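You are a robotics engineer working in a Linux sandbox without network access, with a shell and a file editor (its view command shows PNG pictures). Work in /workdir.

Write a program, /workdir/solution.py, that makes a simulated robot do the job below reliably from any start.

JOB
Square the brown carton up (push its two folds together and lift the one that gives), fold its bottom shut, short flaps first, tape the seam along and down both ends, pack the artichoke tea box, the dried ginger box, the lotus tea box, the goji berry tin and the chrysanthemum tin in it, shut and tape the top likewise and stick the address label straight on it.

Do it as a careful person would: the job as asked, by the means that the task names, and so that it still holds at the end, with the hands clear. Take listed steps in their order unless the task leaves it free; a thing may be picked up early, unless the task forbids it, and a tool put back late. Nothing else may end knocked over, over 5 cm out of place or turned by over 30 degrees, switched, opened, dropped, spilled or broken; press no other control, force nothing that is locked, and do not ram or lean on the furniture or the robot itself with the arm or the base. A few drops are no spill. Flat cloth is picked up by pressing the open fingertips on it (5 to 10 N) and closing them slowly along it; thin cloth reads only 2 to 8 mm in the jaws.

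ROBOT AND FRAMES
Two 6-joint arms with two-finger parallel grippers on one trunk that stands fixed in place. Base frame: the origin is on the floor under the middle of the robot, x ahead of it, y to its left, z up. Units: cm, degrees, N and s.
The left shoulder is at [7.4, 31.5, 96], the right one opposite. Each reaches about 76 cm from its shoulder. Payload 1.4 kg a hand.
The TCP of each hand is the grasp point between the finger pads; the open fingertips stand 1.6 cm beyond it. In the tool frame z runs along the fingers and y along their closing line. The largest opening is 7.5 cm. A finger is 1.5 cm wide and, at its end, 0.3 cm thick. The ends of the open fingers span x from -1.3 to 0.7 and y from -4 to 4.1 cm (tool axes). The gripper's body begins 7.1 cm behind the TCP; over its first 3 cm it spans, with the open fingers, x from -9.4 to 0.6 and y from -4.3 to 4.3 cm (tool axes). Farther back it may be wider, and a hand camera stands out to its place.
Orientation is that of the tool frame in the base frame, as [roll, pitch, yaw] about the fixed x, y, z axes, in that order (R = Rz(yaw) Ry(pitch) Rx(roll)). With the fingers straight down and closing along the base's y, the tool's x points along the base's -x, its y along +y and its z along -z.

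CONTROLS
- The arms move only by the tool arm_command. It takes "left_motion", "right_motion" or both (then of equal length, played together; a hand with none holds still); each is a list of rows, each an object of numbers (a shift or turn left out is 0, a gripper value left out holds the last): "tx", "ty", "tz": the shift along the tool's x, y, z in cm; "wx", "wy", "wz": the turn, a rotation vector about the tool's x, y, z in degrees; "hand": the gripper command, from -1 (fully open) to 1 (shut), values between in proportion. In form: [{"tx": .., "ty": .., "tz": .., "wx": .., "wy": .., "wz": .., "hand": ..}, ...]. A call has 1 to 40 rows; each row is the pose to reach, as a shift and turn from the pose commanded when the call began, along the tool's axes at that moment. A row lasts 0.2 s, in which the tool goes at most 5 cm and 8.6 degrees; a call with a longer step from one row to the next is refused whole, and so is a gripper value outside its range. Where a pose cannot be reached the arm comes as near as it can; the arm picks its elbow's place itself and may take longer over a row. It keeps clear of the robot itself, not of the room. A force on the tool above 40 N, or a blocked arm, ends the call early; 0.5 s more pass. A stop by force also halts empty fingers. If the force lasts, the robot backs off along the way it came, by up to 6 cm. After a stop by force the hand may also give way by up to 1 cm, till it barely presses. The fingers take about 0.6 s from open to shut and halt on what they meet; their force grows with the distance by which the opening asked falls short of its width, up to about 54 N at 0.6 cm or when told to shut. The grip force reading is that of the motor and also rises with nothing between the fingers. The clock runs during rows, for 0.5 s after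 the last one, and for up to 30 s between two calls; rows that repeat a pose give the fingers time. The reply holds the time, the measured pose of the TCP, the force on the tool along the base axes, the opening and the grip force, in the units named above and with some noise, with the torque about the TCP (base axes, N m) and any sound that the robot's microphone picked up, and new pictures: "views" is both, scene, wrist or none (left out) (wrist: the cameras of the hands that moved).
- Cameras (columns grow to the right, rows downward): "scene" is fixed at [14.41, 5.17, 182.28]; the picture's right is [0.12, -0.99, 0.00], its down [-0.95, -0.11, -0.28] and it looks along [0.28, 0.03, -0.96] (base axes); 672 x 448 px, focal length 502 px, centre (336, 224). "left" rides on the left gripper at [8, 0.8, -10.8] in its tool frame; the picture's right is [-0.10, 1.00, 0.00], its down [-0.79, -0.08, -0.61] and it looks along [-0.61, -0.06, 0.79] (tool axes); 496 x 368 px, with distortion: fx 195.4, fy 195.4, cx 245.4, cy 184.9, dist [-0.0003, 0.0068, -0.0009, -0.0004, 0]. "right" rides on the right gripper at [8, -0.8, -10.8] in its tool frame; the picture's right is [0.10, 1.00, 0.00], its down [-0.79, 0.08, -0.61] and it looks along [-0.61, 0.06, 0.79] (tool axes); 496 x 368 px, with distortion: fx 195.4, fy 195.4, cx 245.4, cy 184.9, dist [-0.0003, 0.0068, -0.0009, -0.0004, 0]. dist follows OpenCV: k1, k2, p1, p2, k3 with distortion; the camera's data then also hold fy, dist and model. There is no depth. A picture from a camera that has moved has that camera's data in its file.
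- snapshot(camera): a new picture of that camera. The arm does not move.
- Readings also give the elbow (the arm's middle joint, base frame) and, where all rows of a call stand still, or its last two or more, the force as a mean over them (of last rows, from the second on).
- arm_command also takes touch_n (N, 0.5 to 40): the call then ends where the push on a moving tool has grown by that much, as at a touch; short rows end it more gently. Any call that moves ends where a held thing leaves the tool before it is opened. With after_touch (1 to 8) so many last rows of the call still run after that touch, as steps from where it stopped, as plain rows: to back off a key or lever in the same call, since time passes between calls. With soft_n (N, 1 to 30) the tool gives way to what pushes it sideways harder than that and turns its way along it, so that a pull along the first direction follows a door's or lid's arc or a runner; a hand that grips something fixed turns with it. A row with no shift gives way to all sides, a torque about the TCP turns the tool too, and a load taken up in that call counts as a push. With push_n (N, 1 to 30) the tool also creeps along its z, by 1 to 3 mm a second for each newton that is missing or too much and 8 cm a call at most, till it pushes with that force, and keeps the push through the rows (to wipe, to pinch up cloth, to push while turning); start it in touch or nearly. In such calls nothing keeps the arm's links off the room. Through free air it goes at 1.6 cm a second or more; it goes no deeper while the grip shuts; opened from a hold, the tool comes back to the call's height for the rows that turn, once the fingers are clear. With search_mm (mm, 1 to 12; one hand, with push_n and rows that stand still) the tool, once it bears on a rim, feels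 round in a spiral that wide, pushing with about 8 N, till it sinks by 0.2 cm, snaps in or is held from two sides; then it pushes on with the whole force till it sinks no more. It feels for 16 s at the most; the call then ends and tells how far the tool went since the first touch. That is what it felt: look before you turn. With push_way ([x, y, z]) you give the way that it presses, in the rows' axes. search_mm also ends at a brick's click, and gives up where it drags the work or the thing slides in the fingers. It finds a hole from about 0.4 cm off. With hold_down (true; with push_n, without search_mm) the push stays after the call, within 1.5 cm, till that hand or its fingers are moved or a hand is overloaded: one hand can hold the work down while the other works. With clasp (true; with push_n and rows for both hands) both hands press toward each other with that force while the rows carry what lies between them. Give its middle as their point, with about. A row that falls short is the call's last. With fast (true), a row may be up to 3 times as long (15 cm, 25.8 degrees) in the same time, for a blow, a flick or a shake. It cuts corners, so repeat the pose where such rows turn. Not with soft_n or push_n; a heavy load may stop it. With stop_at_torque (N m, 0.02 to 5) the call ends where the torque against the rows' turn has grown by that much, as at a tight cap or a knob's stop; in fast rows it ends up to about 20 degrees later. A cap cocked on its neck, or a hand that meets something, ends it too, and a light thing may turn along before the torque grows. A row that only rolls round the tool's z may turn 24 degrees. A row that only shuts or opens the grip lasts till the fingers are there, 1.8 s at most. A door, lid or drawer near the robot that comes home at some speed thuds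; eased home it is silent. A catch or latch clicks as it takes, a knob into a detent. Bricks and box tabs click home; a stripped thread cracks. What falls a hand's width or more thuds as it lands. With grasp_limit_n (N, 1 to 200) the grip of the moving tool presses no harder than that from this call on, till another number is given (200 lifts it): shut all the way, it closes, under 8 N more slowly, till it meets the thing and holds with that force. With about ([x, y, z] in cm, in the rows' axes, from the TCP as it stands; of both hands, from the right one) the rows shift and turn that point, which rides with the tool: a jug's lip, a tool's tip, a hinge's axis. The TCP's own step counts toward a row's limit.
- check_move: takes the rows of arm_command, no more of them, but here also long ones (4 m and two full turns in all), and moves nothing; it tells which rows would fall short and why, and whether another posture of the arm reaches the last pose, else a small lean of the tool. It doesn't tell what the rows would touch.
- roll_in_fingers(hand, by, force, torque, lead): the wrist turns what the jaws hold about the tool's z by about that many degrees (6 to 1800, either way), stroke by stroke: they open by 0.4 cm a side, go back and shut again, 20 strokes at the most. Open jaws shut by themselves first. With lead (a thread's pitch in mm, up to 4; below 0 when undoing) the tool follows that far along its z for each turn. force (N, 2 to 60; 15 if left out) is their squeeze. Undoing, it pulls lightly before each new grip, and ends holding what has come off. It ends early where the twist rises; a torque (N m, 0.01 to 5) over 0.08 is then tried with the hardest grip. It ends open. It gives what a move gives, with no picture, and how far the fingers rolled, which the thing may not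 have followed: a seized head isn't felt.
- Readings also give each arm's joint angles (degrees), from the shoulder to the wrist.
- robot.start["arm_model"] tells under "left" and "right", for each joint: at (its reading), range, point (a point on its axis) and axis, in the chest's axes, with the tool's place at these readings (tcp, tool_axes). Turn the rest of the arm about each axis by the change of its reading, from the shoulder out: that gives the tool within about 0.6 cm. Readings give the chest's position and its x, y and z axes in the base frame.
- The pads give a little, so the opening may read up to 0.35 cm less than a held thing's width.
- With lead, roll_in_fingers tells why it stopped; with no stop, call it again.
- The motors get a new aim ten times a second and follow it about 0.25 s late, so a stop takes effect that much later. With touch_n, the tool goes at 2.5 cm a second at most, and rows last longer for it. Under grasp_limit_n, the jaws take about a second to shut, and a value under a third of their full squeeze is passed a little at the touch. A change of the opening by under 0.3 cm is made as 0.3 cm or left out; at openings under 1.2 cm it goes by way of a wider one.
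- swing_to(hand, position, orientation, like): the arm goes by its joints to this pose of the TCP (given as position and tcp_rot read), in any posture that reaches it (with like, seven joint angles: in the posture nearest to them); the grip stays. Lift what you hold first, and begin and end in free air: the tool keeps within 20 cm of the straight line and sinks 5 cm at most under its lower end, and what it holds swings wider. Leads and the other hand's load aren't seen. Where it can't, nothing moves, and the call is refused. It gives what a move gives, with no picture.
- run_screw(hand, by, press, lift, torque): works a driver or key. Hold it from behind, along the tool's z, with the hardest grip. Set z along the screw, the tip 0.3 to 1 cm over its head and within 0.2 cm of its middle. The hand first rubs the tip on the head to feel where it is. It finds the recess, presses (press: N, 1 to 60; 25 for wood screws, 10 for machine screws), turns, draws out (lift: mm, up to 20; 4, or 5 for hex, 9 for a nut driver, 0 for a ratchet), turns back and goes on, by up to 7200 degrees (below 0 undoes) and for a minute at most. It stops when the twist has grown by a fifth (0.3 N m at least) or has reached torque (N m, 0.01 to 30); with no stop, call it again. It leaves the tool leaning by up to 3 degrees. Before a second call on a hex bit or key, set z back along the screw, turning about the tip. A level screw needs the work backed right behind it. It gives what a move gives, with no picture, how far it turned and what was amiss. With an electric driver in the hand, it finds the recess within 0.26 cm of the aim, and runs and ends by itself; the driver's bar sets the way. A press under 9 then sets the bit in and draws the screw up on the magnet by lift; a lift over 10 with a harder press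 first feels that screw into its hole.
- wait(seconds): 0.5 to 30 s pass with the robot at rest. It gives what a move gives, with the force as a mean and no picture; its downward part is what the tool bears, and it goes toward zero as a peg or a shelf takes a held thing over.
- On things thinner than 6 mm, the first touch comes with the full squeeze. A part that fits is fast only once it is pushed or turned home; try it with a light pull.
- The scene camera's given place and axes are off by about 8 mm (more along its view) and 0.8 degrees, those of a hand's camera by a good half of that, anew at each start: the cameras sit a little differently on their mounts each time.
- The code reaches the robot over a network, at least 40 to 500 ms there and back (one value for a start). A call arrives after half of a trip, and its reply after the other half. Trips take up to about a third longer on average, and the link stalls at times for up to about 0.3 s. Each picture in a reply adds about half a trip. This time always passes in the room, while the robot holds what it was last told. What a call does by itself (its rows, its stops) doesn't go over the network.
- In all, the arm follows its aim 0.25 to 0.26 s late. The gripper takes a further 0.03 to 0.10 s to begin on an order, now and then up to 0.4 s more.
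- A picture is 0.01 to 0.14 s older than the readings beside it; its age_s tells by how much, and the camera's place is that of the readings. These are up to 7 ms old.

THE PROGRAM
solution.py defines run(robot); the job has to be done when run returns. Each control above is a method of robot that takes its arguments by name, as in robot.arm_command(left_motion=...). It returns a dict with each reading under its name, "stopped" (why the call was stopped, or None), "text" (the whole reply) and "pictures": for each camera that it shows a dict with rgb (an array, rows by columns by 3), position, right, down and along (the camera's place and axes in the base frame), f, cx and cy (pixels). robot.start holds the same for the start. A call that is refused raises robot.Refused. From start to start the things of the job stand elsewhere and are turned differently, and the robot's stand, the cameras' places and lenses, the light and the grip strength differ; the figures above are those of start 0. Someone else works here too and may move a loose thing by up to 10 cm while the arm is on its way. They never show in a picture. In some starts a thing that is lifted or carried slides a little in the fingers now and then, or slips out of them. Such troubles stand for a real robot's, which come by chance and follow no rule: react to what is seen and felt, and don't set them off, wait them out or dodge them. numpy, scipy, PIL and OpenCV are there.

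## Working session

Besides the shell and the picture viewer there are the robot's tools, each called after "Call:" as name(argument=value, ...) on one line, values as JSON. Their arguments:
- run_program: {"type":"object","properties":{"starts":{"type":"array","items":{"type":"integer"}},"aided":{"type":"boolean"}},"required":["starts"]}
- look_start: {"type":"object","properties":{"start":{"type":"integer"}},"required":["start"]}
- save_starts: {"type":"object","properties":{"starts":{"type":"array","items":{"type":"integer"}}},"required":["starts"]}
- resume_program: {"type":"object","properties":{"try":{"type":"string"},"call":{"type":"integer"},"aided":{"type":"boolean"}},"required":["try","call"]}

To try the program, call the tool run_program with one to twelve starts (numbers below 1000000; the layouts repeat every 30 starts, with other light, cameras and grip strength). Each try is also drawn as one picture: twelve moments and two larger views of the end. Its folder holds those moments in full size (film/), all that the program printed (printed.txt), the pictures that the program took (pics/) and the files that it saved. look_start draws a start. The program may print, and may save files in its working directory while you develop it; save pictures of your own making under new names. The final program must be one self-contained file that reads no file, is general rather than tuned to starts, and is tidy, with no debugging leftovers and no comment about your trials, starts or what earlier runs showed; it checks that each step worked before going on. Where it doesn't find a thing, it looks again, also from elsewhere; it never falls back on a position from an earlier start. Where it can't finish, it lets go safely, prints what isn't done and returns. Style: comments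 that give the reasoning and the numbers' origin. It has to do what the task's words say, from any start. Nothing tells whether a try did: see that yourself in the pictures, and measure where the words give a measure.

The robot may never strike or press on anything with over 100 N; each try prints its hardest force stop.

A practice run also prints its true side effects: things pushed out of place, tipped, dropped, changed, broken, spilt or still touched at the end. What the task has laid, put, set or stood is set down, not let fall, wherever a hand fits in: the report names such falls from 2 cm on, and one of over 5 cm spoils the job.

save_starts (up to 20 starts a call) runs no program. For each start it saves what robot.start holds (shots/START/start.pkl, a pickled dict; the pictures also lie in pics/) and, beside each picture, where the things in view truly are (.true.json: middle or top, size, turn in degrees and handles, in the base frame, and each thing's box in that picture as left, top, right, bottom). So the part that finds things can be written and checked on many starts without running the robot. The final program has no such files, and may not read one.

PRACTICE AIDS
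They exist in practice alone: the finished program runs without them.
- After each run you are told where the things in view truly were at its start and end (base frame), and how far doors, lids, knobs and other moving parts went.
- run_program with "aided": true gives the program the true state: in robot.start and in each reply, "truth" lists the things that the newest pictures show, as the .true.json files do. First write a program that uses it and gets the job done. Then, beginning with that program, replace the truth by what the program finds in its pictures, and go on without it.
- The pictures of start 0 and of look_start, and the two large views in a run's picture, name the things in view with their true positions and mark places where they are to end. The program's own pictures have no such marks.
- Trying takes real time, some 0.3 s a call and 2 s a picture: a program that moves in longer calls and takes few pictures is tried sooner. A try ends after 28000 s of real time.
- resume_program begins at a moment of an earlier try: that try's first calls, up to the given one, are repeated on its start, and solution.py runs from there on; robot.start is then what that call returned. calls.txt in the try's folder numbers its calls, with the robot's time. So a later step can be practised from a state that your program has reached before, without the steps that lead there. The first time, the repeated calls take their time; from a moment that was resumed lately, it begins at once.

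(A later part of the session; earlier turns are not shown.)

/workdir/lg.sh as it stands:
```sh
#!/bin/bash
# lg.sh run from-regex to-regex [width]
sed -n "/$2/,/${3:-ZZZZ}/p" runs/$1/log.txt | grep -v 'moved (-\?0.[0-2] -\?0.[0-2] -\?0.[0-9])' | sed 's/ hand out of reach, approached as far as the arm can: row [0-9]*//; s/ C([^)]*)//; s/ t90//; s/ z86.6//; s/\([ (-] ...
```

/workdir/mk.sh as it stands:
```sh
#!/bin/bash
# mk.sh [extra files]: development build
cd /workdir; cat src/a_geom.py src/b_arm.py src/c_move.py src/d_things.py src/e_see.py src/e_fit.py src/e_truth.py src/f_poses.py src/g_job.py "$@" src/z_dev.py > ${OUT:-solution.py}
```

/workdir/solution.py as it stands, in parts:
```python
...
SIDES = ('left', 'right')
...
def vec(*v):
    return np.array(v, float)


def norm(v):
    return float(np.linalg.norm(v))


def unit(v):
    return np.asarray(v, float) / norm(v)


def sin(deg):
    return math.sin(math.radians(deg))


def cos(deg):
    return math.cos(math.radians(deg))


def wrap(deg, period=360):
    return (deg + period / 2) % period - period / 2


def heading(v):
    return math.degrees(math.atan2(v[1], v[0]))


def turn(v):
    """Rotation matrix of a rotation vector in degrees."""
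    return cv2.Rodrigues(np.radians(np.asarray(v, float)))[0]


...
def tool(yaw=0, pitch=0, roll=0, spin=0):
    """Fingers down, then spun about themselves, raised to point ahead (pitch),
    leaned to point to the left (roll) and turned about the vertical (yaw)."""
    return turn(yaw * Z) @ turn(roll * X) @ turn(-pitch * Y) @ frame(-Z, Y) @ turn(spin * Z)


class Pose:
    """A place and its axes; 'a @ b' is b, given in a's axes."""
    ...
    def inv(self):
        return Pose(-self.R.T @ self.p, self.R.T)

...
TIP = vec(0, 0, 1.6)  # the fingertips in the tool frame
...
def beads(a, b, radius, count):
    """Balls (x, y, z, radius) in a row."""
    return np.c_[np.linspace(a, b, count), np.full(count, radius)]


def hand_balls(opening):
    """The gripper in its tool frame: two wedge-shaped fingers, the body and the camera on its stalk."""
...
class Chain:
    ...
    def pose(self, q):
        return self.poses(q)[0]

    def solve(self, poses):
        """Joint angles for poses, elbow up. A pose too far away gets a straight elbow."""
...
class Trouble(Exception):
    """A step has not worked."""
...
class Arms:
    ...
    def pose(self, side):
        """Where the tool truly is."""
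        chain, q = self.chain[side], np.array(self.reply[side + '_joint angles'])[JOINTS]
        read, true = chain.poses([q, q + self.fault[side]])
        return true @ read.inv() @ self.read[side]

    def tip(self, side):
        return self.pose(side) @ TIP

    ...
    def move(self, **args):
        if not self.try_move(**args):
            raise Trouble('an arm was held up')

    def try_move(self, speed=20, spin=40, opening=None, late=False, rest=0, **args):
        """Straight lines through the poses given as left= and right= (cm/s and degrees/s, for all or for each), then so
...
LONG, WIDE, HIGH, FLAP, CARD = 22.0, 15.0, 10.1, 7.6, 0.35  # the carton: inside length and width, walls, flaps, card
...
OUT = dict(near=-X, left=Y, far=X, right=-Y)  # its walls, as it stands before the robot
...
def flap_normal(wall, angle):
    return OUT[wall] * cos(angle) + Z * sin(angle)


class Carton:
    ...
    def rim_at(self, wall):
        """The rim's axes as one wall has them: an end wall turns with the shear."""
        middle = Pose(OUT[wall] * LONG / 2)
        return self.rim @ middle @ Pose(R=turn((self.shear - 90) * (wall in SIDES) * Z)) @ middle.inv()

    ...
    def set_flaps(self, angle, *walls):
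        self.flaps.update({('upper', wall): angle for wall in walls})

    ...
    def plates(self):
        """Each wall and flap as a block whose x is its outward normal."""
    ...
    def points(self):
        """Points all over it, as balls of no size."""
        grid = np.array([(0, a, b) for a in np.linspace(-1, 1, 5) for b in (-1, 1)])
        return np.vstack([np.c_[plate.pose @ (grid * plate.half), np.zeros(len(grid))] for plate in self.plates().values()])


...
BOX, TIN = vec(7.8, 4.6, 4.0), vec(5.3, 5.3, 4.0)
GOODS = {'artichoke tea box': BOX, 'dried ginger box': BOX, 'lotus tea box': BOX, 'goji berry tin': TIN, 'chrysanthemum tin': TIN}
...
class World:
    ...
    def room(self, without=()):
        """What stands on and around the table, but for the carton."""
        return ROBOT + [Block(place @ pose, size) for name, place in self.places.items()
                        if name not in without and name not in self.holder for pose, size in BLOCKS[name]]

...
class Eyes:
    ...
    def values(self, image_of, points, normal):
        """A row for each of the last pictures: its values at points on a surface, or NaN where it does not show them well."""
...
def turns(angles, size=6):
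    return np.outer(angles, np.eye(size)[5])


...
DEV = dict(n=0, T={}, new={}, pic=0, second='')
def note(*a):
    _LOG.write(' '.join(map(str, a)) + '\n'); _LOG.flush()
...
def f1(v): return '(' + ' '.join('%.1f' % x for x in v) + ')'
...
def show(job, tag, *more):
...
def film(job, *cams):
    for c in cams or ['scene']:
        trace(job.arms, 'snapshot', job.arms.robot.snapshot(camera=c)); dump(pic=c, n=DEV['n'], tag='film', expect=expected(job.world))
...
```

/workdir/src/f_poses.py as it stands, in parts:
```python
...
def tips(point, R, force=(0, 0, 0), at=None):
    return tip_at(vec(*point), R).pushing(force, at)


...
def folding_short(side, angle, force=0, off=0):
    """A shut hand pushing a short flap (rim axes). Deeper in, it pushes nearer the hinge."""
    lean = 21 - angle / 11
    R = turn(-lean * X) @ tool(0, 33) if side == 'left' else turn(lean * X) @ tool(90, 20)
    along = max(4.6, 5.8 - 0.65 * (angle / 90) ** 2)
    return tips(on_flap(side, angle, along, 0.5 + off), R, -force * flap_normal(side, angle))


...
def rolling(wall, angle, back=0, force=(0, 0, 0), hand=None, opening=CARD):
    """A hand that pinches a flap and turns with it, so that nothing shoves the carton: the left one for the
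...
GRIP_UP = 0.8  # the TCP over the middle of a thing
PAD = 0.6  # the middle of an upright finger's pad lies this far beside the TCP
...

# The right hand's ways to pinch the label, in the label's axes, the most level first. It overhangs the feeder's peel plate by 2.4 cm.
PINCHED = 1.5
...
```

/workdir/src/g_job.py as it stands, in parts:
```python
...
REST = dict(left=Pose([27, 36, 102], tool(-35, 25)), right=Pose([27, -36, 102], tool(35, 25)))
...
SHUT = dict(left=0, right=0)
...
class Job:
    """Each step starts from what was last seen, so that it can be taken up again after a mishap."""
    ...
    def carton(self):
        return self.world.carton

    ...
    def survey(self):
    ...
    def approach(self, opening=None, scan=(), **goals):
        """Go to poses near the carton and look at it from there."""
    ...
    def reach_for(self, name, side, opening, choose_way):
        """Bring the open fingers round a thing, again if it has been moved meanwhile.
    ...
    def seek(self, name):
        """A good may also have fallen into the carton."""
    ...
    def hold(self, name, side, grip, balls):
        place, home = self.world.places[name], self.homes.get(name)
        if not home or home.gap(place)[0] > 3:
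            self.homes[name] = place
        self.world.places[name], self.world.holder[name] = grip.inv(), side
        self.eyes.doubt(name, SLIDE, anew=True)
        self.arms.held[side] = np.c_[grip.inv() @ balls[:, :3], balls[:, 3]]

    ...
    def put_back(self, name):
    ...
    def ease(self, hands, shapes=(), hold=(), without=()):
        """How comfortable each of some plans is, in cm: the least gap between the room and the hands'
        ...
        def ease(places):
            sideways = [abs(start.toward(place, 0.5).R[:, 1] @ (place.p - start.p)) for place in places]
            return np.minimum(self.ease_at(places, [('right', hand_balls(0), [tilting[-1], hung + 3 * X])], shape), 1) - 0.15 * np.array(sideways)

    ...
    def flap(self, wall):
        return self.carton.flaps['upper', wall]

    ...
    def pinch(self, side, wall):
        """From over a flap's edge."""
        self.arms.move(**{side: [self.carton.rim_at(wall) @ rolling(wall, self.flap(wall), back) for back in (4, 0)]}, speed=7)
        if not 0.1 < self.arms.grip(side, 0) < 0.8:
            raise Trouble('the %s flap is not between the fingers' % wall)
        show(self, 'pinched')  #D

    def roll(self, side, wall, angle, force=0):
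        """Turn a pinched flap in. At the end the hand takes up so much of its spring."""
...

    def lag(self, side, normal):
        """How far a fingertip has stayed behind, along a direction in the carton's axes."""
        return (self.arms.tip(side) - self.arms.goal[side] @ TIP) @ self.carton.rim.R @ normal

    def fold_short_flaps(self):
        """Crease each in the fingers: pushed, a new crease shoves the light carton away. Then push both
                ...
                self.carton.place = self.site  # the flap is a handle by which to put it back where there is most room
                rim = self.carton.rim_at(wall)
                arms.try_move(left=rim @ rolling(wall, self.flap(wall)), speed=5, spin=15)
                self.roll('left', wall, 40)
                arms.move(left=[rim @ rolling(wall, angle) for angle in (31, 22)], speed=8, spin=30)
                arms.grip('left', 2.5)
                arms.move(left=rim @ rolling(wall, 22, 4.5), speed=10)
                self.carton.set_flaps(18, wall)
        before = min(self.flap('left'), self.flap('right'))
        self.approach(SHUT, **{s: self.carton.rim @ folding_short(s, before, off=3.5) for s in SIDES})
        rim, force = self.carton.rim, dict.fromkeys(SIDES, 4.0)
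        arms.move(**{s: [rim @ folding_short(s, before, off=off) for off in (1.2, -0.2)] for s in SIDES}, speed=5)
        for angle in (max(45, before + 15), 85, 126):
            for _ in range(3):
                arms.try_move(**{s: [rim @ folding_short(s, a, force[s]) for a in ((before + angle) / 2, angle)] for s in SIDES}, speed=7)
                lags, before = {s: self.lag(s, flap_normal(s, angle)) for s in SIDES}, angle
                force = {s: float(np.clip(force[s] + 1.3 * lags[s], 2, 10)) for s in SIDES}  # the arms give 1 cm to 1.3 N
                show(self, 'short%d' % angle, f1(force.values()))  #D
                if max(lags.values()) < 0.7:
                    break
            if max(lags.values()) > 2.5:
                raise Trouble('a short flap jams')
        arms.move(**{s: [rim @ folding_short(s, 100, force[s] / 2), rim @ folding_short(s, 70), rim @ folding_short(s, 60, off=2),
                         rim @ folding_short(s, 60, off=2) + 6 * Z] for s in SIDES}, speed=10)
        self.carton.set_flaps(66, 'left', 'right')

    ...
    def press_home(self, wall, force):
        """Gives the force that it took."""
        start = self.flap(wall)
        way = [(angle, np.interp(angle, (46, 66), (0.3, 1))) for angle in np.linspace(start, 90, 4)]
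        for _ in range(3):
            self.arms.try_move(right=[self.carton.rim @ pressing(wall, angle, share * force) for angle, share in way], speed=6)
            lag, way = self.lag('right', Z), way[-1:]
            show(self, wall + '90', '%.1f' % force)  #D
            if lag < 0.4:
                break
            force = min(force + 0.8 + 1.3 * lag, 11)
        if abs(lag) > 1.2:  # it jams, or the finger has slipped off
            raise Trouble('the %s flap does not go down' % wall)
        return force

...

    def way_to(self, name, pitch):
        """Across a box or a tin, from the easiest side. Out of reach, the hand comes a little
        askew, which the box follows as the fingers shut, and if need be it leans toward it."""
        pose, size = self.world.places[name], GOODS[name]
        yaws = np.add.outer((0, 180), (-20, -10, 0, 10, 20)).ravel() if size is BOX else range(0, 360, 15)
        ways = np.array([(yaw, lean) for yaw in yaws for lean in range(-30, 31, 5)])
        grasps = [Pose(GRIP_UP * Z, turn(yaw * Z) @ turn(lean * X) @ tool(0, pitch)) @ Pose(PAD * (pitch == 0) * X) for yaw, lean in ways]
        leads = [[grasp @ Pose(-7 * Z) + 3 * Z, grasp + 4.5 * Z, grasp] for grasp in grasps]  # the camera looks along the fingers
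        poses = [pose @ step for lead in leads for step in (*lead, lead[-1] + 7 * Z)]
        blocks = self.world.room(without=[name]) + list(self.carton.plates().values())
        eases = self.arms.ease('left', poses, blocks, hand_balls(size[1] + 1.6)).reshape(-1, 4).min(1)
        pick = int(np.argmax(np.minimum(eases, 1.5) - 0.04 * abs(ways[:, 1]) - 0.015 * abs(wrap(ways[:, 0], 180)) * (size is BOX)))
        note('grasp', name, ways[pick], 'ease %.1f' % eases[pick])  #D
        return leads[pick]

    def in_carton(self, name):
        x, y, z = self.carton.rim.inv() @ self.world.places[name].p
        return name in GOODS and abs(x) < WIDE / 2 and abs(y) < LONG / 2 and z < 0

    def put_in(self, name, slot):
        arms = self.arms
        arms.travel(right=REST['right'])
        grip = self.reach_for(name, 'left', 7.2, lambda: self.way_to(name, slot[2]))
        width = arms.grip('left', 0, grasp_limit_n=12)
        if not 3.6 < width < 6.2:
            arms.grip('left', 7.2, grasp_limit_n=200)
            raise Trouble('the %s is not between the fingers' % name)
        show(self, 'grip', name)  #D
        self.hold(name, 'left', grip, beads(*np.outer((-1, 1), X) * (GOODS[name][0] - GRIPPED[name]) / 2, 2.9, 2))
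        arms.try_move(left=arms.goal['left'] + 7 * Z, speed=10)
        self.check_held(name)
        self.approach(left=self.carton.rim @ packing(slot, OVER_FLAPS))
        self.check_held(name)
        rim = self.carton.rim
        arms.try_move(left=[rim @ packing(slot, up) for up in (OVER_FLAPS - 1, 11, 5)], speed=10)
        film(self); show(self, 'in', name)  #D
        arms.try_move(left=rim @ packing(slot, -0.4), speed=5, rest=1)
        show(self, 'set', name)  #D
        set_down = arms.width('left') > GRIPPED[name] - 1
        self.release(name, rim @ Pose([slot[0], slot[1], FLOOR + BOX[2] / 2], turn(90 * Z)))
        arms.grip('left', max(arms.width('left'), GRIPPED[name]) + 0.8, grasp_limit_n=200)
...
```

```bash
cd /workdir && python3 - <<'E'
p='src/g_job.py'; s=open(p).read()
old=s[s.index("    def way_to(self, name, pitch):"):s.index("    def in_carton(self, name):")]
new='''    def way_to(self, name, pitch):
        """Across a box or a tin, from the easiest side. Far out the hand comes a little askew, which
        the box follows as the fingers shut, and leans toward it. Farther still, it is drawn nearer first."""
        place, size, chain = self.world.places[name], GOODS[name], self.arms.chain['left']
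        yaws = np.add.outer((0, 180), (-20, -10, 0, 10, 20)).ravel() if size is BOX else range(0, 360, 15)
        ways = np.array([(yaw, lean) for yaw in yaws for lean in range(-20, 21, 5)])
        upright = Pose(R=tool(0, pitch)) @ Pose(PAD * (pitch == 0) * X)
        steps = [upright @ Pose(-7 * Z) + 3 * Z, upright + 4.5 * Z, upright]  # the camera looks along the fingers
        leads = [[Pose(GRIP_UP * Z, turn(yaw * Z) @ turn(lean * X)) @ step for step in steps] for yaw, lean in ways]
        eases = self.ease_to_reach(name, [lead + [lead[-1] + 7 * Z] for lead in leads], size[1] + 1.6)
        pick = int(np.argmax(np.minimum(eases, 1.5) - 0.04 * abs(ways[:, 1]) - 0.015 * abs(wrap(ways[:, 0], 180)) * (size is BOX)))
        note('grasp', name, ways[pick], 'ease %.1f' % eases[pick])  #D
        if chain.solve([place @ pose for pose in leads[pick]])[:, 2].min() > chain.low[2] + 3:  # the elbow still has some bend
            return leads[pick]
        self.draw_nearer(name)
        return self.way_to(name, pitch)

    def ease_to_reach(self, name, ways, opening):
        poses = [self.world.places[name] @ pose for way in ways for pose in way]
        blocks = self.world.room(without=[name]) + list(self.carton.plates().values())
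        return self.arms.ease('left', poses, blocks, hand_balls(opening)).reshape(len(ways), -1).min(1)

    def way_to_hook(self, name):
        place = self.world.places[name]
        away = Pose(R=place.R.T @ turn(heading(place.p - self.arms.chain['left'].points[0]) * Z))
        ways = [[away @ hooking(pitch, *step) for step in ((5, 9), (0, 4.5), (0, 0), (DRAWN, 0))] for pitch in range(35, 60, 5)]
        eases = self.ease_to_reach(name, ways, 3)
        note('hook', name, eases.round(1))  #D
        return ways[int(np.argmax(np.minimum(eases, 1)))][:3]

    def draw_nearer(self, name):
        hook = self.reach_for(name, 'left', 3, lambda: self.way_to_hook(name))
        place = self.world.places[name]
        pull = DRAWN * unit((self.arms.chain['left'].points[0] - place.p) * (1, 1, 0))
        self.arms.try_move(left=[place @ hook + shift for shift in (pull, 0.9 * pull, 0.9 * pull + 5 * Z)], speed=6)
        show(self, 'drawn', name)  #D
        self.world.places[name] = place + 0.9 * pull
        self.seek(name)
        if (self.world.places[name].p - place.p) @ pull < DRAWN ** 2 / 3:
            raise Trouble('the %s is out of reach' % name)

'''
s=s.replace(old,new)
old=s[s.index("        before = min(self.flap('left'), self.flap('right'))\n"):s.index("        arms.move(**{s: [rim @ folding_short(s, 100")]
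new='''        self.approach(SHUT, **{s: self.carton.rim @ folding_short(s, self.flap(s), off=3.5) for s in SIDES})
        rim, angle, force = self.carton.rim, {s: self.flap(s) for s in SIDES}, dict.fromkeys(SIDES, 4.0)
        arms.move(**{s: [rim @ folding_short(s, angle[s], off=off) for off in (1.2, -0.2)] for s in SIDES}, speed=5)
        for stage in (45, 85, 126):
            for _ in range(3):
                ways = {s: np.linspace(angle[s], max(angle[s], stage), 3)[1:] for s in SIDES}
                arms.try_move(**{s: [rim @ folding_short(s, a, force[s]) for a in ways[s]] for s in SIDES}, speed=7)
                angle = {s: ways[s][-1] for s in SIDES}
                lags = {s: self.lag(s) @ flap_normal(s, angle[s]) for s in SIDES}
                force = {s: float(np.clip(force[s] + 1.3 * lags[s], 2, 10)) for s in SIDES}  # the arms give 1 cm to 1.3 N
                show(self, 'short%d' % stage, f1(force.values()))  #D
                if max(norm(self.lag(s)) for s in SIDES) > 2.5:
                    raise Trouble('a short flap jams')
                if max(lags.values()) < 0.7:
                    break
'''
s=s.replace(old,new)
s=s.replace('''    def lag(self, side, normal):
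        """How far a fingertip has stayed behind, along a direction in the carton's axes."""
        return (self.arms.tip(side) - self.arms.goal[side] @ TIP) @ self.carton.rim.R @ normal
''','''    def lag(self, side):
        """How far a fingertip has stayed behind, in the carton's axes."""
        return (self.arms.tip(side) - self.arms.goal[side] @ TIP) @ self.carton.rim.R
''').replace("self.lag('right', Z), way","self.lag('right')[2], way")
open(p,'w').write(s)
p='src/f_poses.py'; s=open(p).read()
s=s.replace('''# The right hand's ways to pinch the label''','''DRAWN = 11  # how far a thing that is out of reach is drawn nearer


def hooking(pitch, nearer=0, up=0):
    """Two fingers reach over a thing, in axes at its middle that point away from the robot. They slant across
    its far edge with 0.7 cm to spare. Pulled there and pressed down a little, it neither tips nor turns."""
    return tips((3 + (0.7 + sin(pitch)) / cos(pitch) - nearer, 0, BOX[2] / 2 - 1 + up), tool(0, pitch))


# The right hand's ways to pinch the label''')
open(p,'w').write(s)
E
cat > tmp/e1.py <<'E'
LIMIT=400
def _steps(self):
    def pick():
        self.survey()
        if self.world.places['table'].p[0] > 33:
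            for name, at in (('lotus tea box', (-3, 4)), ('dried ginger box', (-3, -8))):
                grip = self.reach_for(name, 'left', 7.2, lambda: self.way_to(name, 35))
                self.arms.grip('left', 0, grasp_limit_n=12); show(self, 'grip', name)
                self.hold(name, 'left', grip, beads(*np.outer((-1, 1), X) * 1.6, 2.9, 2))
                self.arms.try_move(left=self.arms.goal['left'] + 7 * Z, speed=10)
                self.homes[name] = Pose(self.carton.place @ vec(*at, 2.8), self.homes[name].R)
                self.put_back(name)
            name = 'artichoke tea box'
            grip = self.reach_for(name, 'left', 7.2, lambda: self.way_to(name, 35))
            self.arms.grip('left', 0, grasp_limit_n=12); show(self, 'grip', name); film(self)
            self.arms.try_move(left=self.arms.goal['left'] + 7 * Z, speed=10); show(self, 'up', name)
            raise RuntimeError('done')
    def twist():
        arms = self.arms
        def log(tag):
            T = DEV['T']; t = T.get('back wall'); a = arms.pose('left').R[:, 1]
            note('  TW', tag, 'shear %.1f' % (180 - t['now']), 'yaw', T['brown carton']['yaw'], 'new' if 'back wall' in DEV['new'] else 'old', 'hand %.1f' % heading(a))
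        for wall in ('right', 'left'):
            self.approach(dict(left=4, right=0), left=self.carton.rim_at(wall) @ rolling(wall, self.flap(wall), 5), right=REST['right']); log('seen')
            self.pinch('left', wall); log('pinched')
            self.carton.place = self.site
            rim = self.carton.rim_at(wall)
            arms.try_move(left=rim @ rolling(wall, self.flap(wall)), speed=5, spin=15); log('site')
            self.roll('left', wall, 40); log('rolled')
            arms.move(left=[rim @ rolling(wall, angle) for angle in (31, 22)], speed=8, spin=30); log('back')
            if wall == 'left':
                mid = Pose(OUT[wall] * LONG / 2)
                for a in (3, 6, 10, 6, 3, 0, -4, -8, -4, 0, 4, 0):
                    arms.move(left=rim @ mid @ Pose(R=turn(a * Z)) @ mid.inv() @ rolling(wall, 22), spin=15); log('twist %d' % a)
                for d in (1, 2, 3, 2, 1, 0, -1, -2, -1, 0, 1, 2):
                    arms.move(left=rim @ Pose(d * X) @ rolling(wall, 22), speed=5); log('shift %d' % d)
                rim = rim @ Pose(2 * X); self.carton.place = self.carton.place + rim.R @ X
            arms.grip('left', 2.5); log('open')
            arms.move(left=rim @ rolling(wall, 22, 4.5), speed=10); log('off')
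            self.carton.set_flaps(18, wall)
        self.fold_short_flaps(); log('folded')
    return [('a', pick), ('b', self.square), ('c', self.stand_bottom_up), ('d', twist)]
Job.steps = _steps
E
./mk.sh tmp/e1.py && python3 -c "
import ast;ast.parse(open('/workdir/solution.py').read())"; cat fk.sh
```

```text
#!/bin/bash
cd /workdir; (python3 tmp/fake.py $1 -v > tmp/f1.txt 2>&1 &  python3 tmp/fake.py $2 -v > tmp/f2.txt 2>&1; wait); cat tmp/f1.txt tmp/f2.txt | grep -E "^[0-9]+ t|Error|Trouble|line " | sed 's/fold_long_f/FL/g; s/put_in/PI/g; s/put_gun_bac/PG/g; s/push_folds/PF/g; s/ [A-Za-z]*:arms=[2-9][.0-9]*//g; s/ PI:l.\(10x10x6\|8x5x4\)=0[.0-9]*//g' | cut -c1-${3:-250}
```

Call:
run_program(starts=[78,62,73,64], aided=true)

```text
start 78: the program ran to its end; ended at 339 s after 184 calls; force stops 0; side effects: none; picture: runs/036_start78/film.png
truly, at the start (base frame, cm): brown carton middle [48.4, -0.9, 74.2], turned -85.0 degrees; artichoke tea box middle [70.0, 31.5, 76.8], turned -90.0 degrees; brown carton inside top [44.0, -1.3, 81.8], turned -85.0 degrees; dried ginger box middle [62.6, 31.5, 76.8], turned -90.0 degrees; lotus tea box middle [55.2, 31.5, 76.8], turned -90.0 degrees; goji berry tin middle [67.8, 20.7, 76.8], turned -90.0 degrees; chrysanthemum tin middle [57.8, 20.7, 76.8], turned -90.0 degrees; address label middle [56.6, -35.2, 81.5], turned -116.0 degrees; brown carton front bottom flap middle [39.6, -1.7, 74.2], turned to 0.0 degrees (shut 90.0, open 0.0); brown carton left bottom flap middle [39.7, 1.8, 74.8], turned to 0.0 degrees (shut 90.0, open 0.0); brown carton back bottom flap middle [40.9, -16.6, 75.1], turned to 0.0 degrees (shut 90.0, open 0.0); brown carton left wall middle [48.1, 2.6, 74.8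], turned to 2.0 degrees (shut 90.0, open 0.0); brown carton back wall middle [49.8, -15.9, 75.1], turned to 178.0 degrees (shut 90.0, open 0.0); red tape gun middle [44.3, 29.0, 76.9], turned -90.0 degrees; brown carton left top flap middle [56.6, 3.3, 74.8], turned to 0.0 degrees (shut 90.0, open 0.0); brown carton front top flap middle [57.3, -0.2, 74.2], turned to 0.0 degrees (shut 90.0, open 0.0)
truly, at the end (base frame, cm): brown carton middle [48.5, -0.9, 74.2], turned -85.0 degrees; artichoke tea box middle [70.0, 31.5, 76.8], turned -90.0 degrees; brown carton inside top [44.0, -1.3, 81.8], turned -85.0 degrees; dried ginger box middle [47.7, -16.8, 77.3], turned -90.0 degrees; lotus tea box middle [45.9, -4.3, 77.2], turned -89.0 degrees; goji berry tin middle [67.8, 20.7, 76.8], turned -90.0 degrees; chrysanthemum tin middle [57.8, 20.7, 76.8], turned -90.0 degrees; address label middle [56.6, -35.2, 81.5], turned -116.0 degrees; red tape gun middle [44.3, 29.0, 76.9], turned -90.0 degrees; brown carton right bottom flap middle [41.6, -20.1, 74.4], turned to 0.0 degrees (shut 90.0, open 0.0); brown carton back bottom flap middle [40.9, -16.6, 75.1], turned to 0.0 degrees (shut 90.0, open 0.0); brown carton back wall middle [49.8, -15.9, 75.1], turned to 178.0 degrees (shut 90.0, open 0.0); label feeder middle [58.9, -36.3, 77.7], turned -116.0 degrees
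truly, parts that move: brown carton front bottom flap turns from 90 (shut) to 0 (open) degrees: 0 at the start, 0 to 0 on the way, 0 at the end; brown carton left bottom flap turns from 90 (shut) to 0 (open) degrees: 0 at the start, 0 to 0 on the way, 0 at the end; brown carton back bottom flap turns from 90 (shut) to 0 (open) degrees: 0 at the start, 0 to 0 on the way, 0 at the end; brown carton left wall turns from 90 (shut) to 0 (open) degrees: 2 at the start, 2 to 2 on the way, 2 at the end; brown carton back wall turns from 90 (shut) to 0 (open) degrees: 178 at the start, 178 to 178 on the way, 178 at the end; brown carton left top flap turns from 90 (shut) to 0 (open) degrees: 0 at the start, 0 to 0 on the way, 0 at the end; brown carton front top flap turns from 90 (shut) to 0 (open) degrees: 0 at the start, 0 to 0 on the way, 0 at the end; brown carton right bottom flap turns from 90 (shut) to 0 (open) degrees: -0 at the start, -0 to -0 on the way, 0 at the end

start 62: the program ran to its end; ended at 164 s after 110 calls; force stops 0; side effects: none; picture: runs/036_start62/film.png
truly, at the start (base frame, cm): brown carton middle [41.8, 1.0, 74.2], turned -90.0 degrees; artichoke tea box middle [49.6, 37.0, 76.8], turned -5.0 degrees; brown carton inside top [37.3, 1.0, 81.8], turned -90.0 degrees; dried ginger box middle [49.0, 29.6, 76.8], turned -5.0 degrees; lotus tea box middle [48.4, 22.2, 76.8], turned -5.0 degrees; goji berry tin middle [60.2, 33.9, 76.8], turned -5.0 degrees; chrysanthemum tin middle [59.4, 23.9, 76.8], turned -5.0 degrees; address label middle [52.7, -31.5, 81.5], turned -90.0 degrees; red tape gun middle [34.3, 29.0, 76.9], turned -90.0 degrees; brown carton right bottom flap middle [33.3, -17.5, 74.4], turned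 to -0.0 degrees (shut 90.0, open 0.0); label feeder middle [55.3, -31.5, 77.7], turned -90.0 degrees; brown carton right wall middle [41.8, -17.5, 74.4], turned to 2.0 degrees (shut 90.0, open 0.0); brown carton back bottom flap middle [32.9, -14.0, 75.1], turned to 0.0 degrees (shut 90.0, open 0.0); herb order board middle [54.0, 29.4, 74.4], turned -5.0 degrees; brown carton left bottom flap middle [33.3, 4.5, 74.8], turned to 0.0 degrees (shut 90.0, open 0.0); brown carton left wall middle [41.8, 4.5, 74.8], turned to 2.0 degrees (shut 90.0, open 0.0)
truly, at the end (base frame, cm): brown carton middle [38.2, 4.0, 86.6], turned -127.0 degrees; artichoke tea box middle [49.6, 37.0, 76.8], turned -5.0 degrees; brown carton inside top [44.3, -0.6, 91.1], turned -127.0 degrees; dried ginger box middle [49.0, 29.6, 76.8], turned -5.0 degrees; lotus tea box middle [48.4, 22.2, 76.8], turned -5.0 degrees; goji berry tin middle [60.2, 33.9, 76.8], turned -5.0 degrees; chrysanthemum tin middle [59.4, 23.9, 76.8], turned -5.0 degrees; address label middle [52.7, -31.5, 81.5], turned -90.0 degrees; brown carton left bottom flap middle [48.6, 5.3, 92.7], turned to 68.1 degrees (shut 90.0, open 0.0); brown carton right bottom flap middle [39.6, -7.1, 92.9], turned to 66.3 degrees (shut 90.0, open 0.0); brown carton front bottom flap middle [38.1, 4.1, 95.5], turned to -1.5 degrees (shut 90.0, open 0.0); brown carton back bottom flap middle [50.3, -6.0, 95.5], turned to -5.0 degrees (shut 90.0, open 0.0); brown carton left wall middle [50.9, 8.0, 86.6], turned to 87.4 degrees (shut 90.0, open 0.0); brown carton right wall middle [37.4, -9.8, 86.6], turned to 87.4 degrees (shut 90.0, open 0.0); brown carton back wall middle [50.1, -5.8, 86.6], turned to 92.6 degrees (shut 90.0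, open 0.0); brown carton left top flap middle [50.8, 8.0, 78.2], turned to 1.2 degrees (shut 90.0, open 0.0)
truly, parts that move: brown carton right bottom flap turns from 90 (shut) to 0 (open) degrees: -0 at the start, -1.5 to 129.9 on the way, 66.3 at the end; brown carton right wall turns from 90 (shut) to 0 (open) degrees: 2 at the start, 2 to 135 on the way, 87.4 at the end; brown carton back bottom flap turns from 90 (shut) to 0 (open) degrees: 0 at the start, -21.4 to 1.5 on the way, -5 at the end; brown carton left bottom flap turns from 90 (shut) to 0 (open) degrees: 0 at the start, 0 to 131.9 on the way, 68.1 at the end; brown carton left wall turns from 90 (shut) to 0 (open) degrees: 2 at the start, 2 to 123.9 on the way, 87.4 at the end; brown carton back wall turns from 90 (shut) to 0 (open) degrees: 178 at the start, 45 to 178 on the way, 92.6 at the end; brown carton back top flap turns from 90 (shut) to 0 (open) degrees: 0 at the start, 0 to 2 on the way, 1.9 at the end; brown carton left top flap turns from 90 (shut) to 0 (open) degrees: 0 at the start, 0 to 2 on the way, 1.2 at the end

start 73: the program ran to its end; ended at 187 s after 122 calls; force stops 1, the hardest at 40 N; side effects: none; picture: runs/036_start73/film.png
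truly, at the start (base frame, cm): brown carton middle [31.6, 4.8, 74.2], turned -83.0 degrees; artichoke tea box middle [55.3, 35.0, 76.8], turned -91.0 degrees; brown carton inside top [27.2, 4.2, 81.8], turned -83.0 degrees; dried ginger box middle [47.9, 35.1, 76.8], turned -91.0 degrees; lotus tea box middle [40.5, 35.2, 76.8], turned -91.0 degrees; goji berry tin middle [52.9, 24.3, 76.8], turned -91.0 degrees; chrysanthemum tin middle [42.9, 24.4, 76.8], turned -91.0 degrees; address label middle [45.8, -30.6, 81.5], turned -83.0 degrees; red tape gun middle [29.3, 34.0, 76.9], turned -90.0 degrees; brown carton front bottom flap middle [22.8, 3.7, 74.2], turned to 0.0 degrees (shut 90.0, open 0.0); brown carton left bottom flap middle [22.7, 7.2, 74.8], turned to 0.0 degrees (shut 90.0, open 0.0); brown carton left wall middle [31.2, 8.3, 74.8], turned to 2.0 degrees (shut 90.0, open 0.0); brown carton back bottom flap middle [24.7, -11.2, 75.1], turned to 0.0 degrees (shut 90.0, open 0.0); brown carton back wall middle [33.5, -10.1, 75.1], turned to 178.0 degrees (shut 90.0, open 0.0); brown carton front top flap middle [40.4, 5.9, 74.2], turned to 0.0 degrees (shut 90.0, open 0.0); brown carton left top flap middle [39.6, 9.4, 74.8], turned to 0.0 degrees (shut 90.0, open 0.0)
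truly, at the end (base frame, cm): brown carton middle [37.1, 4.3, 86.6], turned -122.0 degrees; artichoke tea box middle [55.3, 35.0, 76.8], turned -91.0 degrees; brown carton inside top [43.6, 0.2, 91.1], turned -122.0 degrees; dried ginger box middle [47.9, 35.1, 76.8], turned -91.0 degrees; lotus tea box middle [40.5, 35.2, 76.8], turned -91.0 degrees; goji berry tin middle [52.9, 24.3, 76.8], turned -91.0 degrees; chrysanthemum tin middle [42.9, 24.4, 76.8], turned -91.0 degrees; address label middle [45.8, -30.6, 81.5], turned -83.0 degrees; brown carton right bottom flap middle [39.5, -6.3, 92.7], turned to 68.9 degrees (shut 90.0, open 0.0); brown carton left bottom flap middle [47.7, 6.7, 92.9], turned to 65.1 degrees (shut 90.0, open 0.0); brown carton front bottom flap middle [37.1, 4.3, 95.5], turned to -0.5 degrees (shut 90.0, open 0.0); brown carton back bottom flap middle [50.4, -4.1, 95.5], turned to -5.4 degrees (shut 90.0, open 0.0); brown carton right wall middle [37.6, -9.3, 86.6], turned to 89.9 degrees (shut 90.0, open 0.0); brown carton left wall middle [49.6, 9.6, 86.6], turned to 89.9 degrees (shut 90.0, open 0.0); brown carton back wall middle [50.1, -3.9, 86.6], turned to 90.1 degrees (shut 90.0, open 0.0); brown carton left top flap middle [49.5, 9.6, 78.2], turned to 1.1 degrees (shut 90.0, open 0.0)
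truly, parts that move: brown carton front bottom flap turns from 90 (shut) to 0 (open) degrees: 0 at the start, -0.5 to 0.5 on the way, -0.5 at the end; brown carton left bottom flap turns from 90 (shut) to 0 (open) degrees: 0 at the start, 0 to 126.1 on the way, 65.1 at the end; brown carton left wall turns from 90 (shut) to 0 (open) degrees: 2 at the start, 2 to 122 on the way, 89.9 at the end; brown carton back bottom flap turns from 90 (shut) to 0 (open) degrees: 0 at the start, -21.5 to 1.1 on the way, -5.4 at the end; brown carton back wall turns from 90 (shut) to 0 (open) degrees: 178 at the start, 45 to 178 on the way, 90.1 at the end; brown carton front top flap turns from 90 (shut) to 0 (open) degrees: 0 at the start, 0 to 1.1 on the way, 1.1 at the end; brown carton left top flap turns from 90 (shut) to 0 (open) degrees: 0 at the start, 0 to 2.3 on the way, 1.1 at the end; brown carton right bottom flap turns from 90 (shut) to 0 (open) degrees: -0 at the start, -0 to 133.3 on the way, 68.9 at the end

start 64: the program ran to its end; ended at 176 s after 120 calls; force stops 0; side effects: none; picture: runs/036_start64/film.png
truly, at the start (base frame, cm): brown carton middle [33.2, 0.4, 74.2], turned -82.0 degrees; artichoke tea box middle [55.2, 30.5, 76.8], turned -88.0 degrees; brown carton inside top [28.8, -0.2, 81.8], turned -82.0 degrees; dried ginger box middle [47.8, 30.3, 76.8], turned -88.0 degrees; lotus tea box middle [40.4, 30.1, 76.8], turned -88.0 degrees; goji berry tin middle [53.3, 19.7, 76.8], turned -88.0 degrees; chrysanthemum tin middle [43.3, 19.4, 76.8], turned -88.0 degrees; address label middle [46.9, -31.6, 81.5], turned -98.0 degrees; brown carton left bottom flap middle [24.3, 2.7, 74.8], turned to 0.0 degrees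 (shut 90.0, open 0.0); brown carton front bottom flap middle [24.4, -0.8, 74.2], turned to 0.0 degrees (shut 90.0, open 0.0); brown carton left wall middle [32.7, 3.9, 74.8], turned to 2.0 degrees (shut 90.0, open 0.0); brown carton back bottom flap middle [26.5, -15.7, 75.1], turned to 0.0 degrees (shut 90.0, open 0.0); brown carton back wall middle [35.3, -14.4, 75.1], turned to 178.0 degrees (shut 90.0, open 0.0); brown carton left top flap middle [41.1, 5.1, 74.8], turned to 0.0 degrees (shut 90.0, open 0.0); brown carton front top flap middle [42.0, 1.6, 74.2], turned to 0.0 degrees (shut 90.0, open 0.0); brown carton back top flap middle [44.1, -13.2, 75.1], turned to 0.0 degrees (shut 90.0, open 0.0)
truly, at the end (base frame, cm): brown carton middle [36.5, 4.7, 86.6], turned -122.0 degrees; artichoke tea box middle [55.2, 30.5, 76.8], turned -88.0 degrees; brown carton inside top [43.0, 0.6, 91.1], turned -122.0 degrees; dried ginger box middle [47.8, 30.3, 76.8], turned -88.0 degrees; lotus tea box middle [40.4, 30.1, 76.8], turned -88.0 degrees; goji berry tin middle [53.3, 19.7, 76.8], turned -88.0 degrees; chrysanthemum tin middle [43.3, 19.4, 76.8], turned -88.0 degrees; address label middle [46.9, -31.6, 81.5], turned -98.0 degrees; brown carton right bottom flap middle [38.9, -5.8, 92.8], turned to 67.1 degrees (shut 90.0, open 0.0); brown carton left bottom flap middle [47.1, 7.2, 93.0], turned to 63.8 degrees (shut 90.0, open 0.0); brown carton front bottom flap middle [36.5, 4.7, 95.5], turned to 0.4 degrees (shut 90.0, open 0.0); brown carton back bottom flap middle [49.8, -3.6, 95.5], turned to -4.9 degrees (shut 90.0, open 0.0); brown carton right wall middle [37.1, -8.8, 86.6], turned to 90.3 degrees (shut 90.0, open 0.0); brown carton left wall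 middle [49.0, 10.1, 86.6], turned to 90.3 degrees (shut 90.0, open 0.0); brown carton back wall middle [49.6, -3.4, 86.6], turned to 89.7 degrees (shut 90.0, open 0.0); brown carton right top flap middle [37.1, -8.8, 78.2], turned to 0.0 degrees (shut 90.0, open 0.0)
truly, parts that move: brown carton left bottom flap turns from 90 (shut) to 0 (open) degrees: 0 at the start, 0 to 123.6 on the way, 63.8 at the end; brown carton front bottom flap turns from 90 (shut) to 0 (open) degrees: 0 at the start, 0 to 0.4 on the way, 0.4 at the end; brown carton left wall turns from 90 (shut) to 0 (open) degrees: 2 at the start, 2 to 113.1 on the way, 90.3 at the end; brown carton back bottom flap turns from 90 (shut) to 0 (open) degrees: 0 at the start, -21.2 to 1.5 on the way, -4.9 at the end; brown carton back wall turns from 90 (shut) to 0 (open) degrees: 178 at the start, 45 to 178 on the way, 89.7 at the end; brown carton left top flap turns from 90 (shut) to 0 (open) degrees: 0 at the start, 0 to 3.9 on the way, 1.3 at the end; brown carton front top flap turns from 90 (shut) to 0 (open) degrees: 0 at the start, -0.1 to 0.5 on the way, -0.1 at the end; brown carton back top flap turns from 90 (shut) to 0 (open) degrees: 0 at the start, 0 to 1.2 on the way, 1.2 at the end
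```

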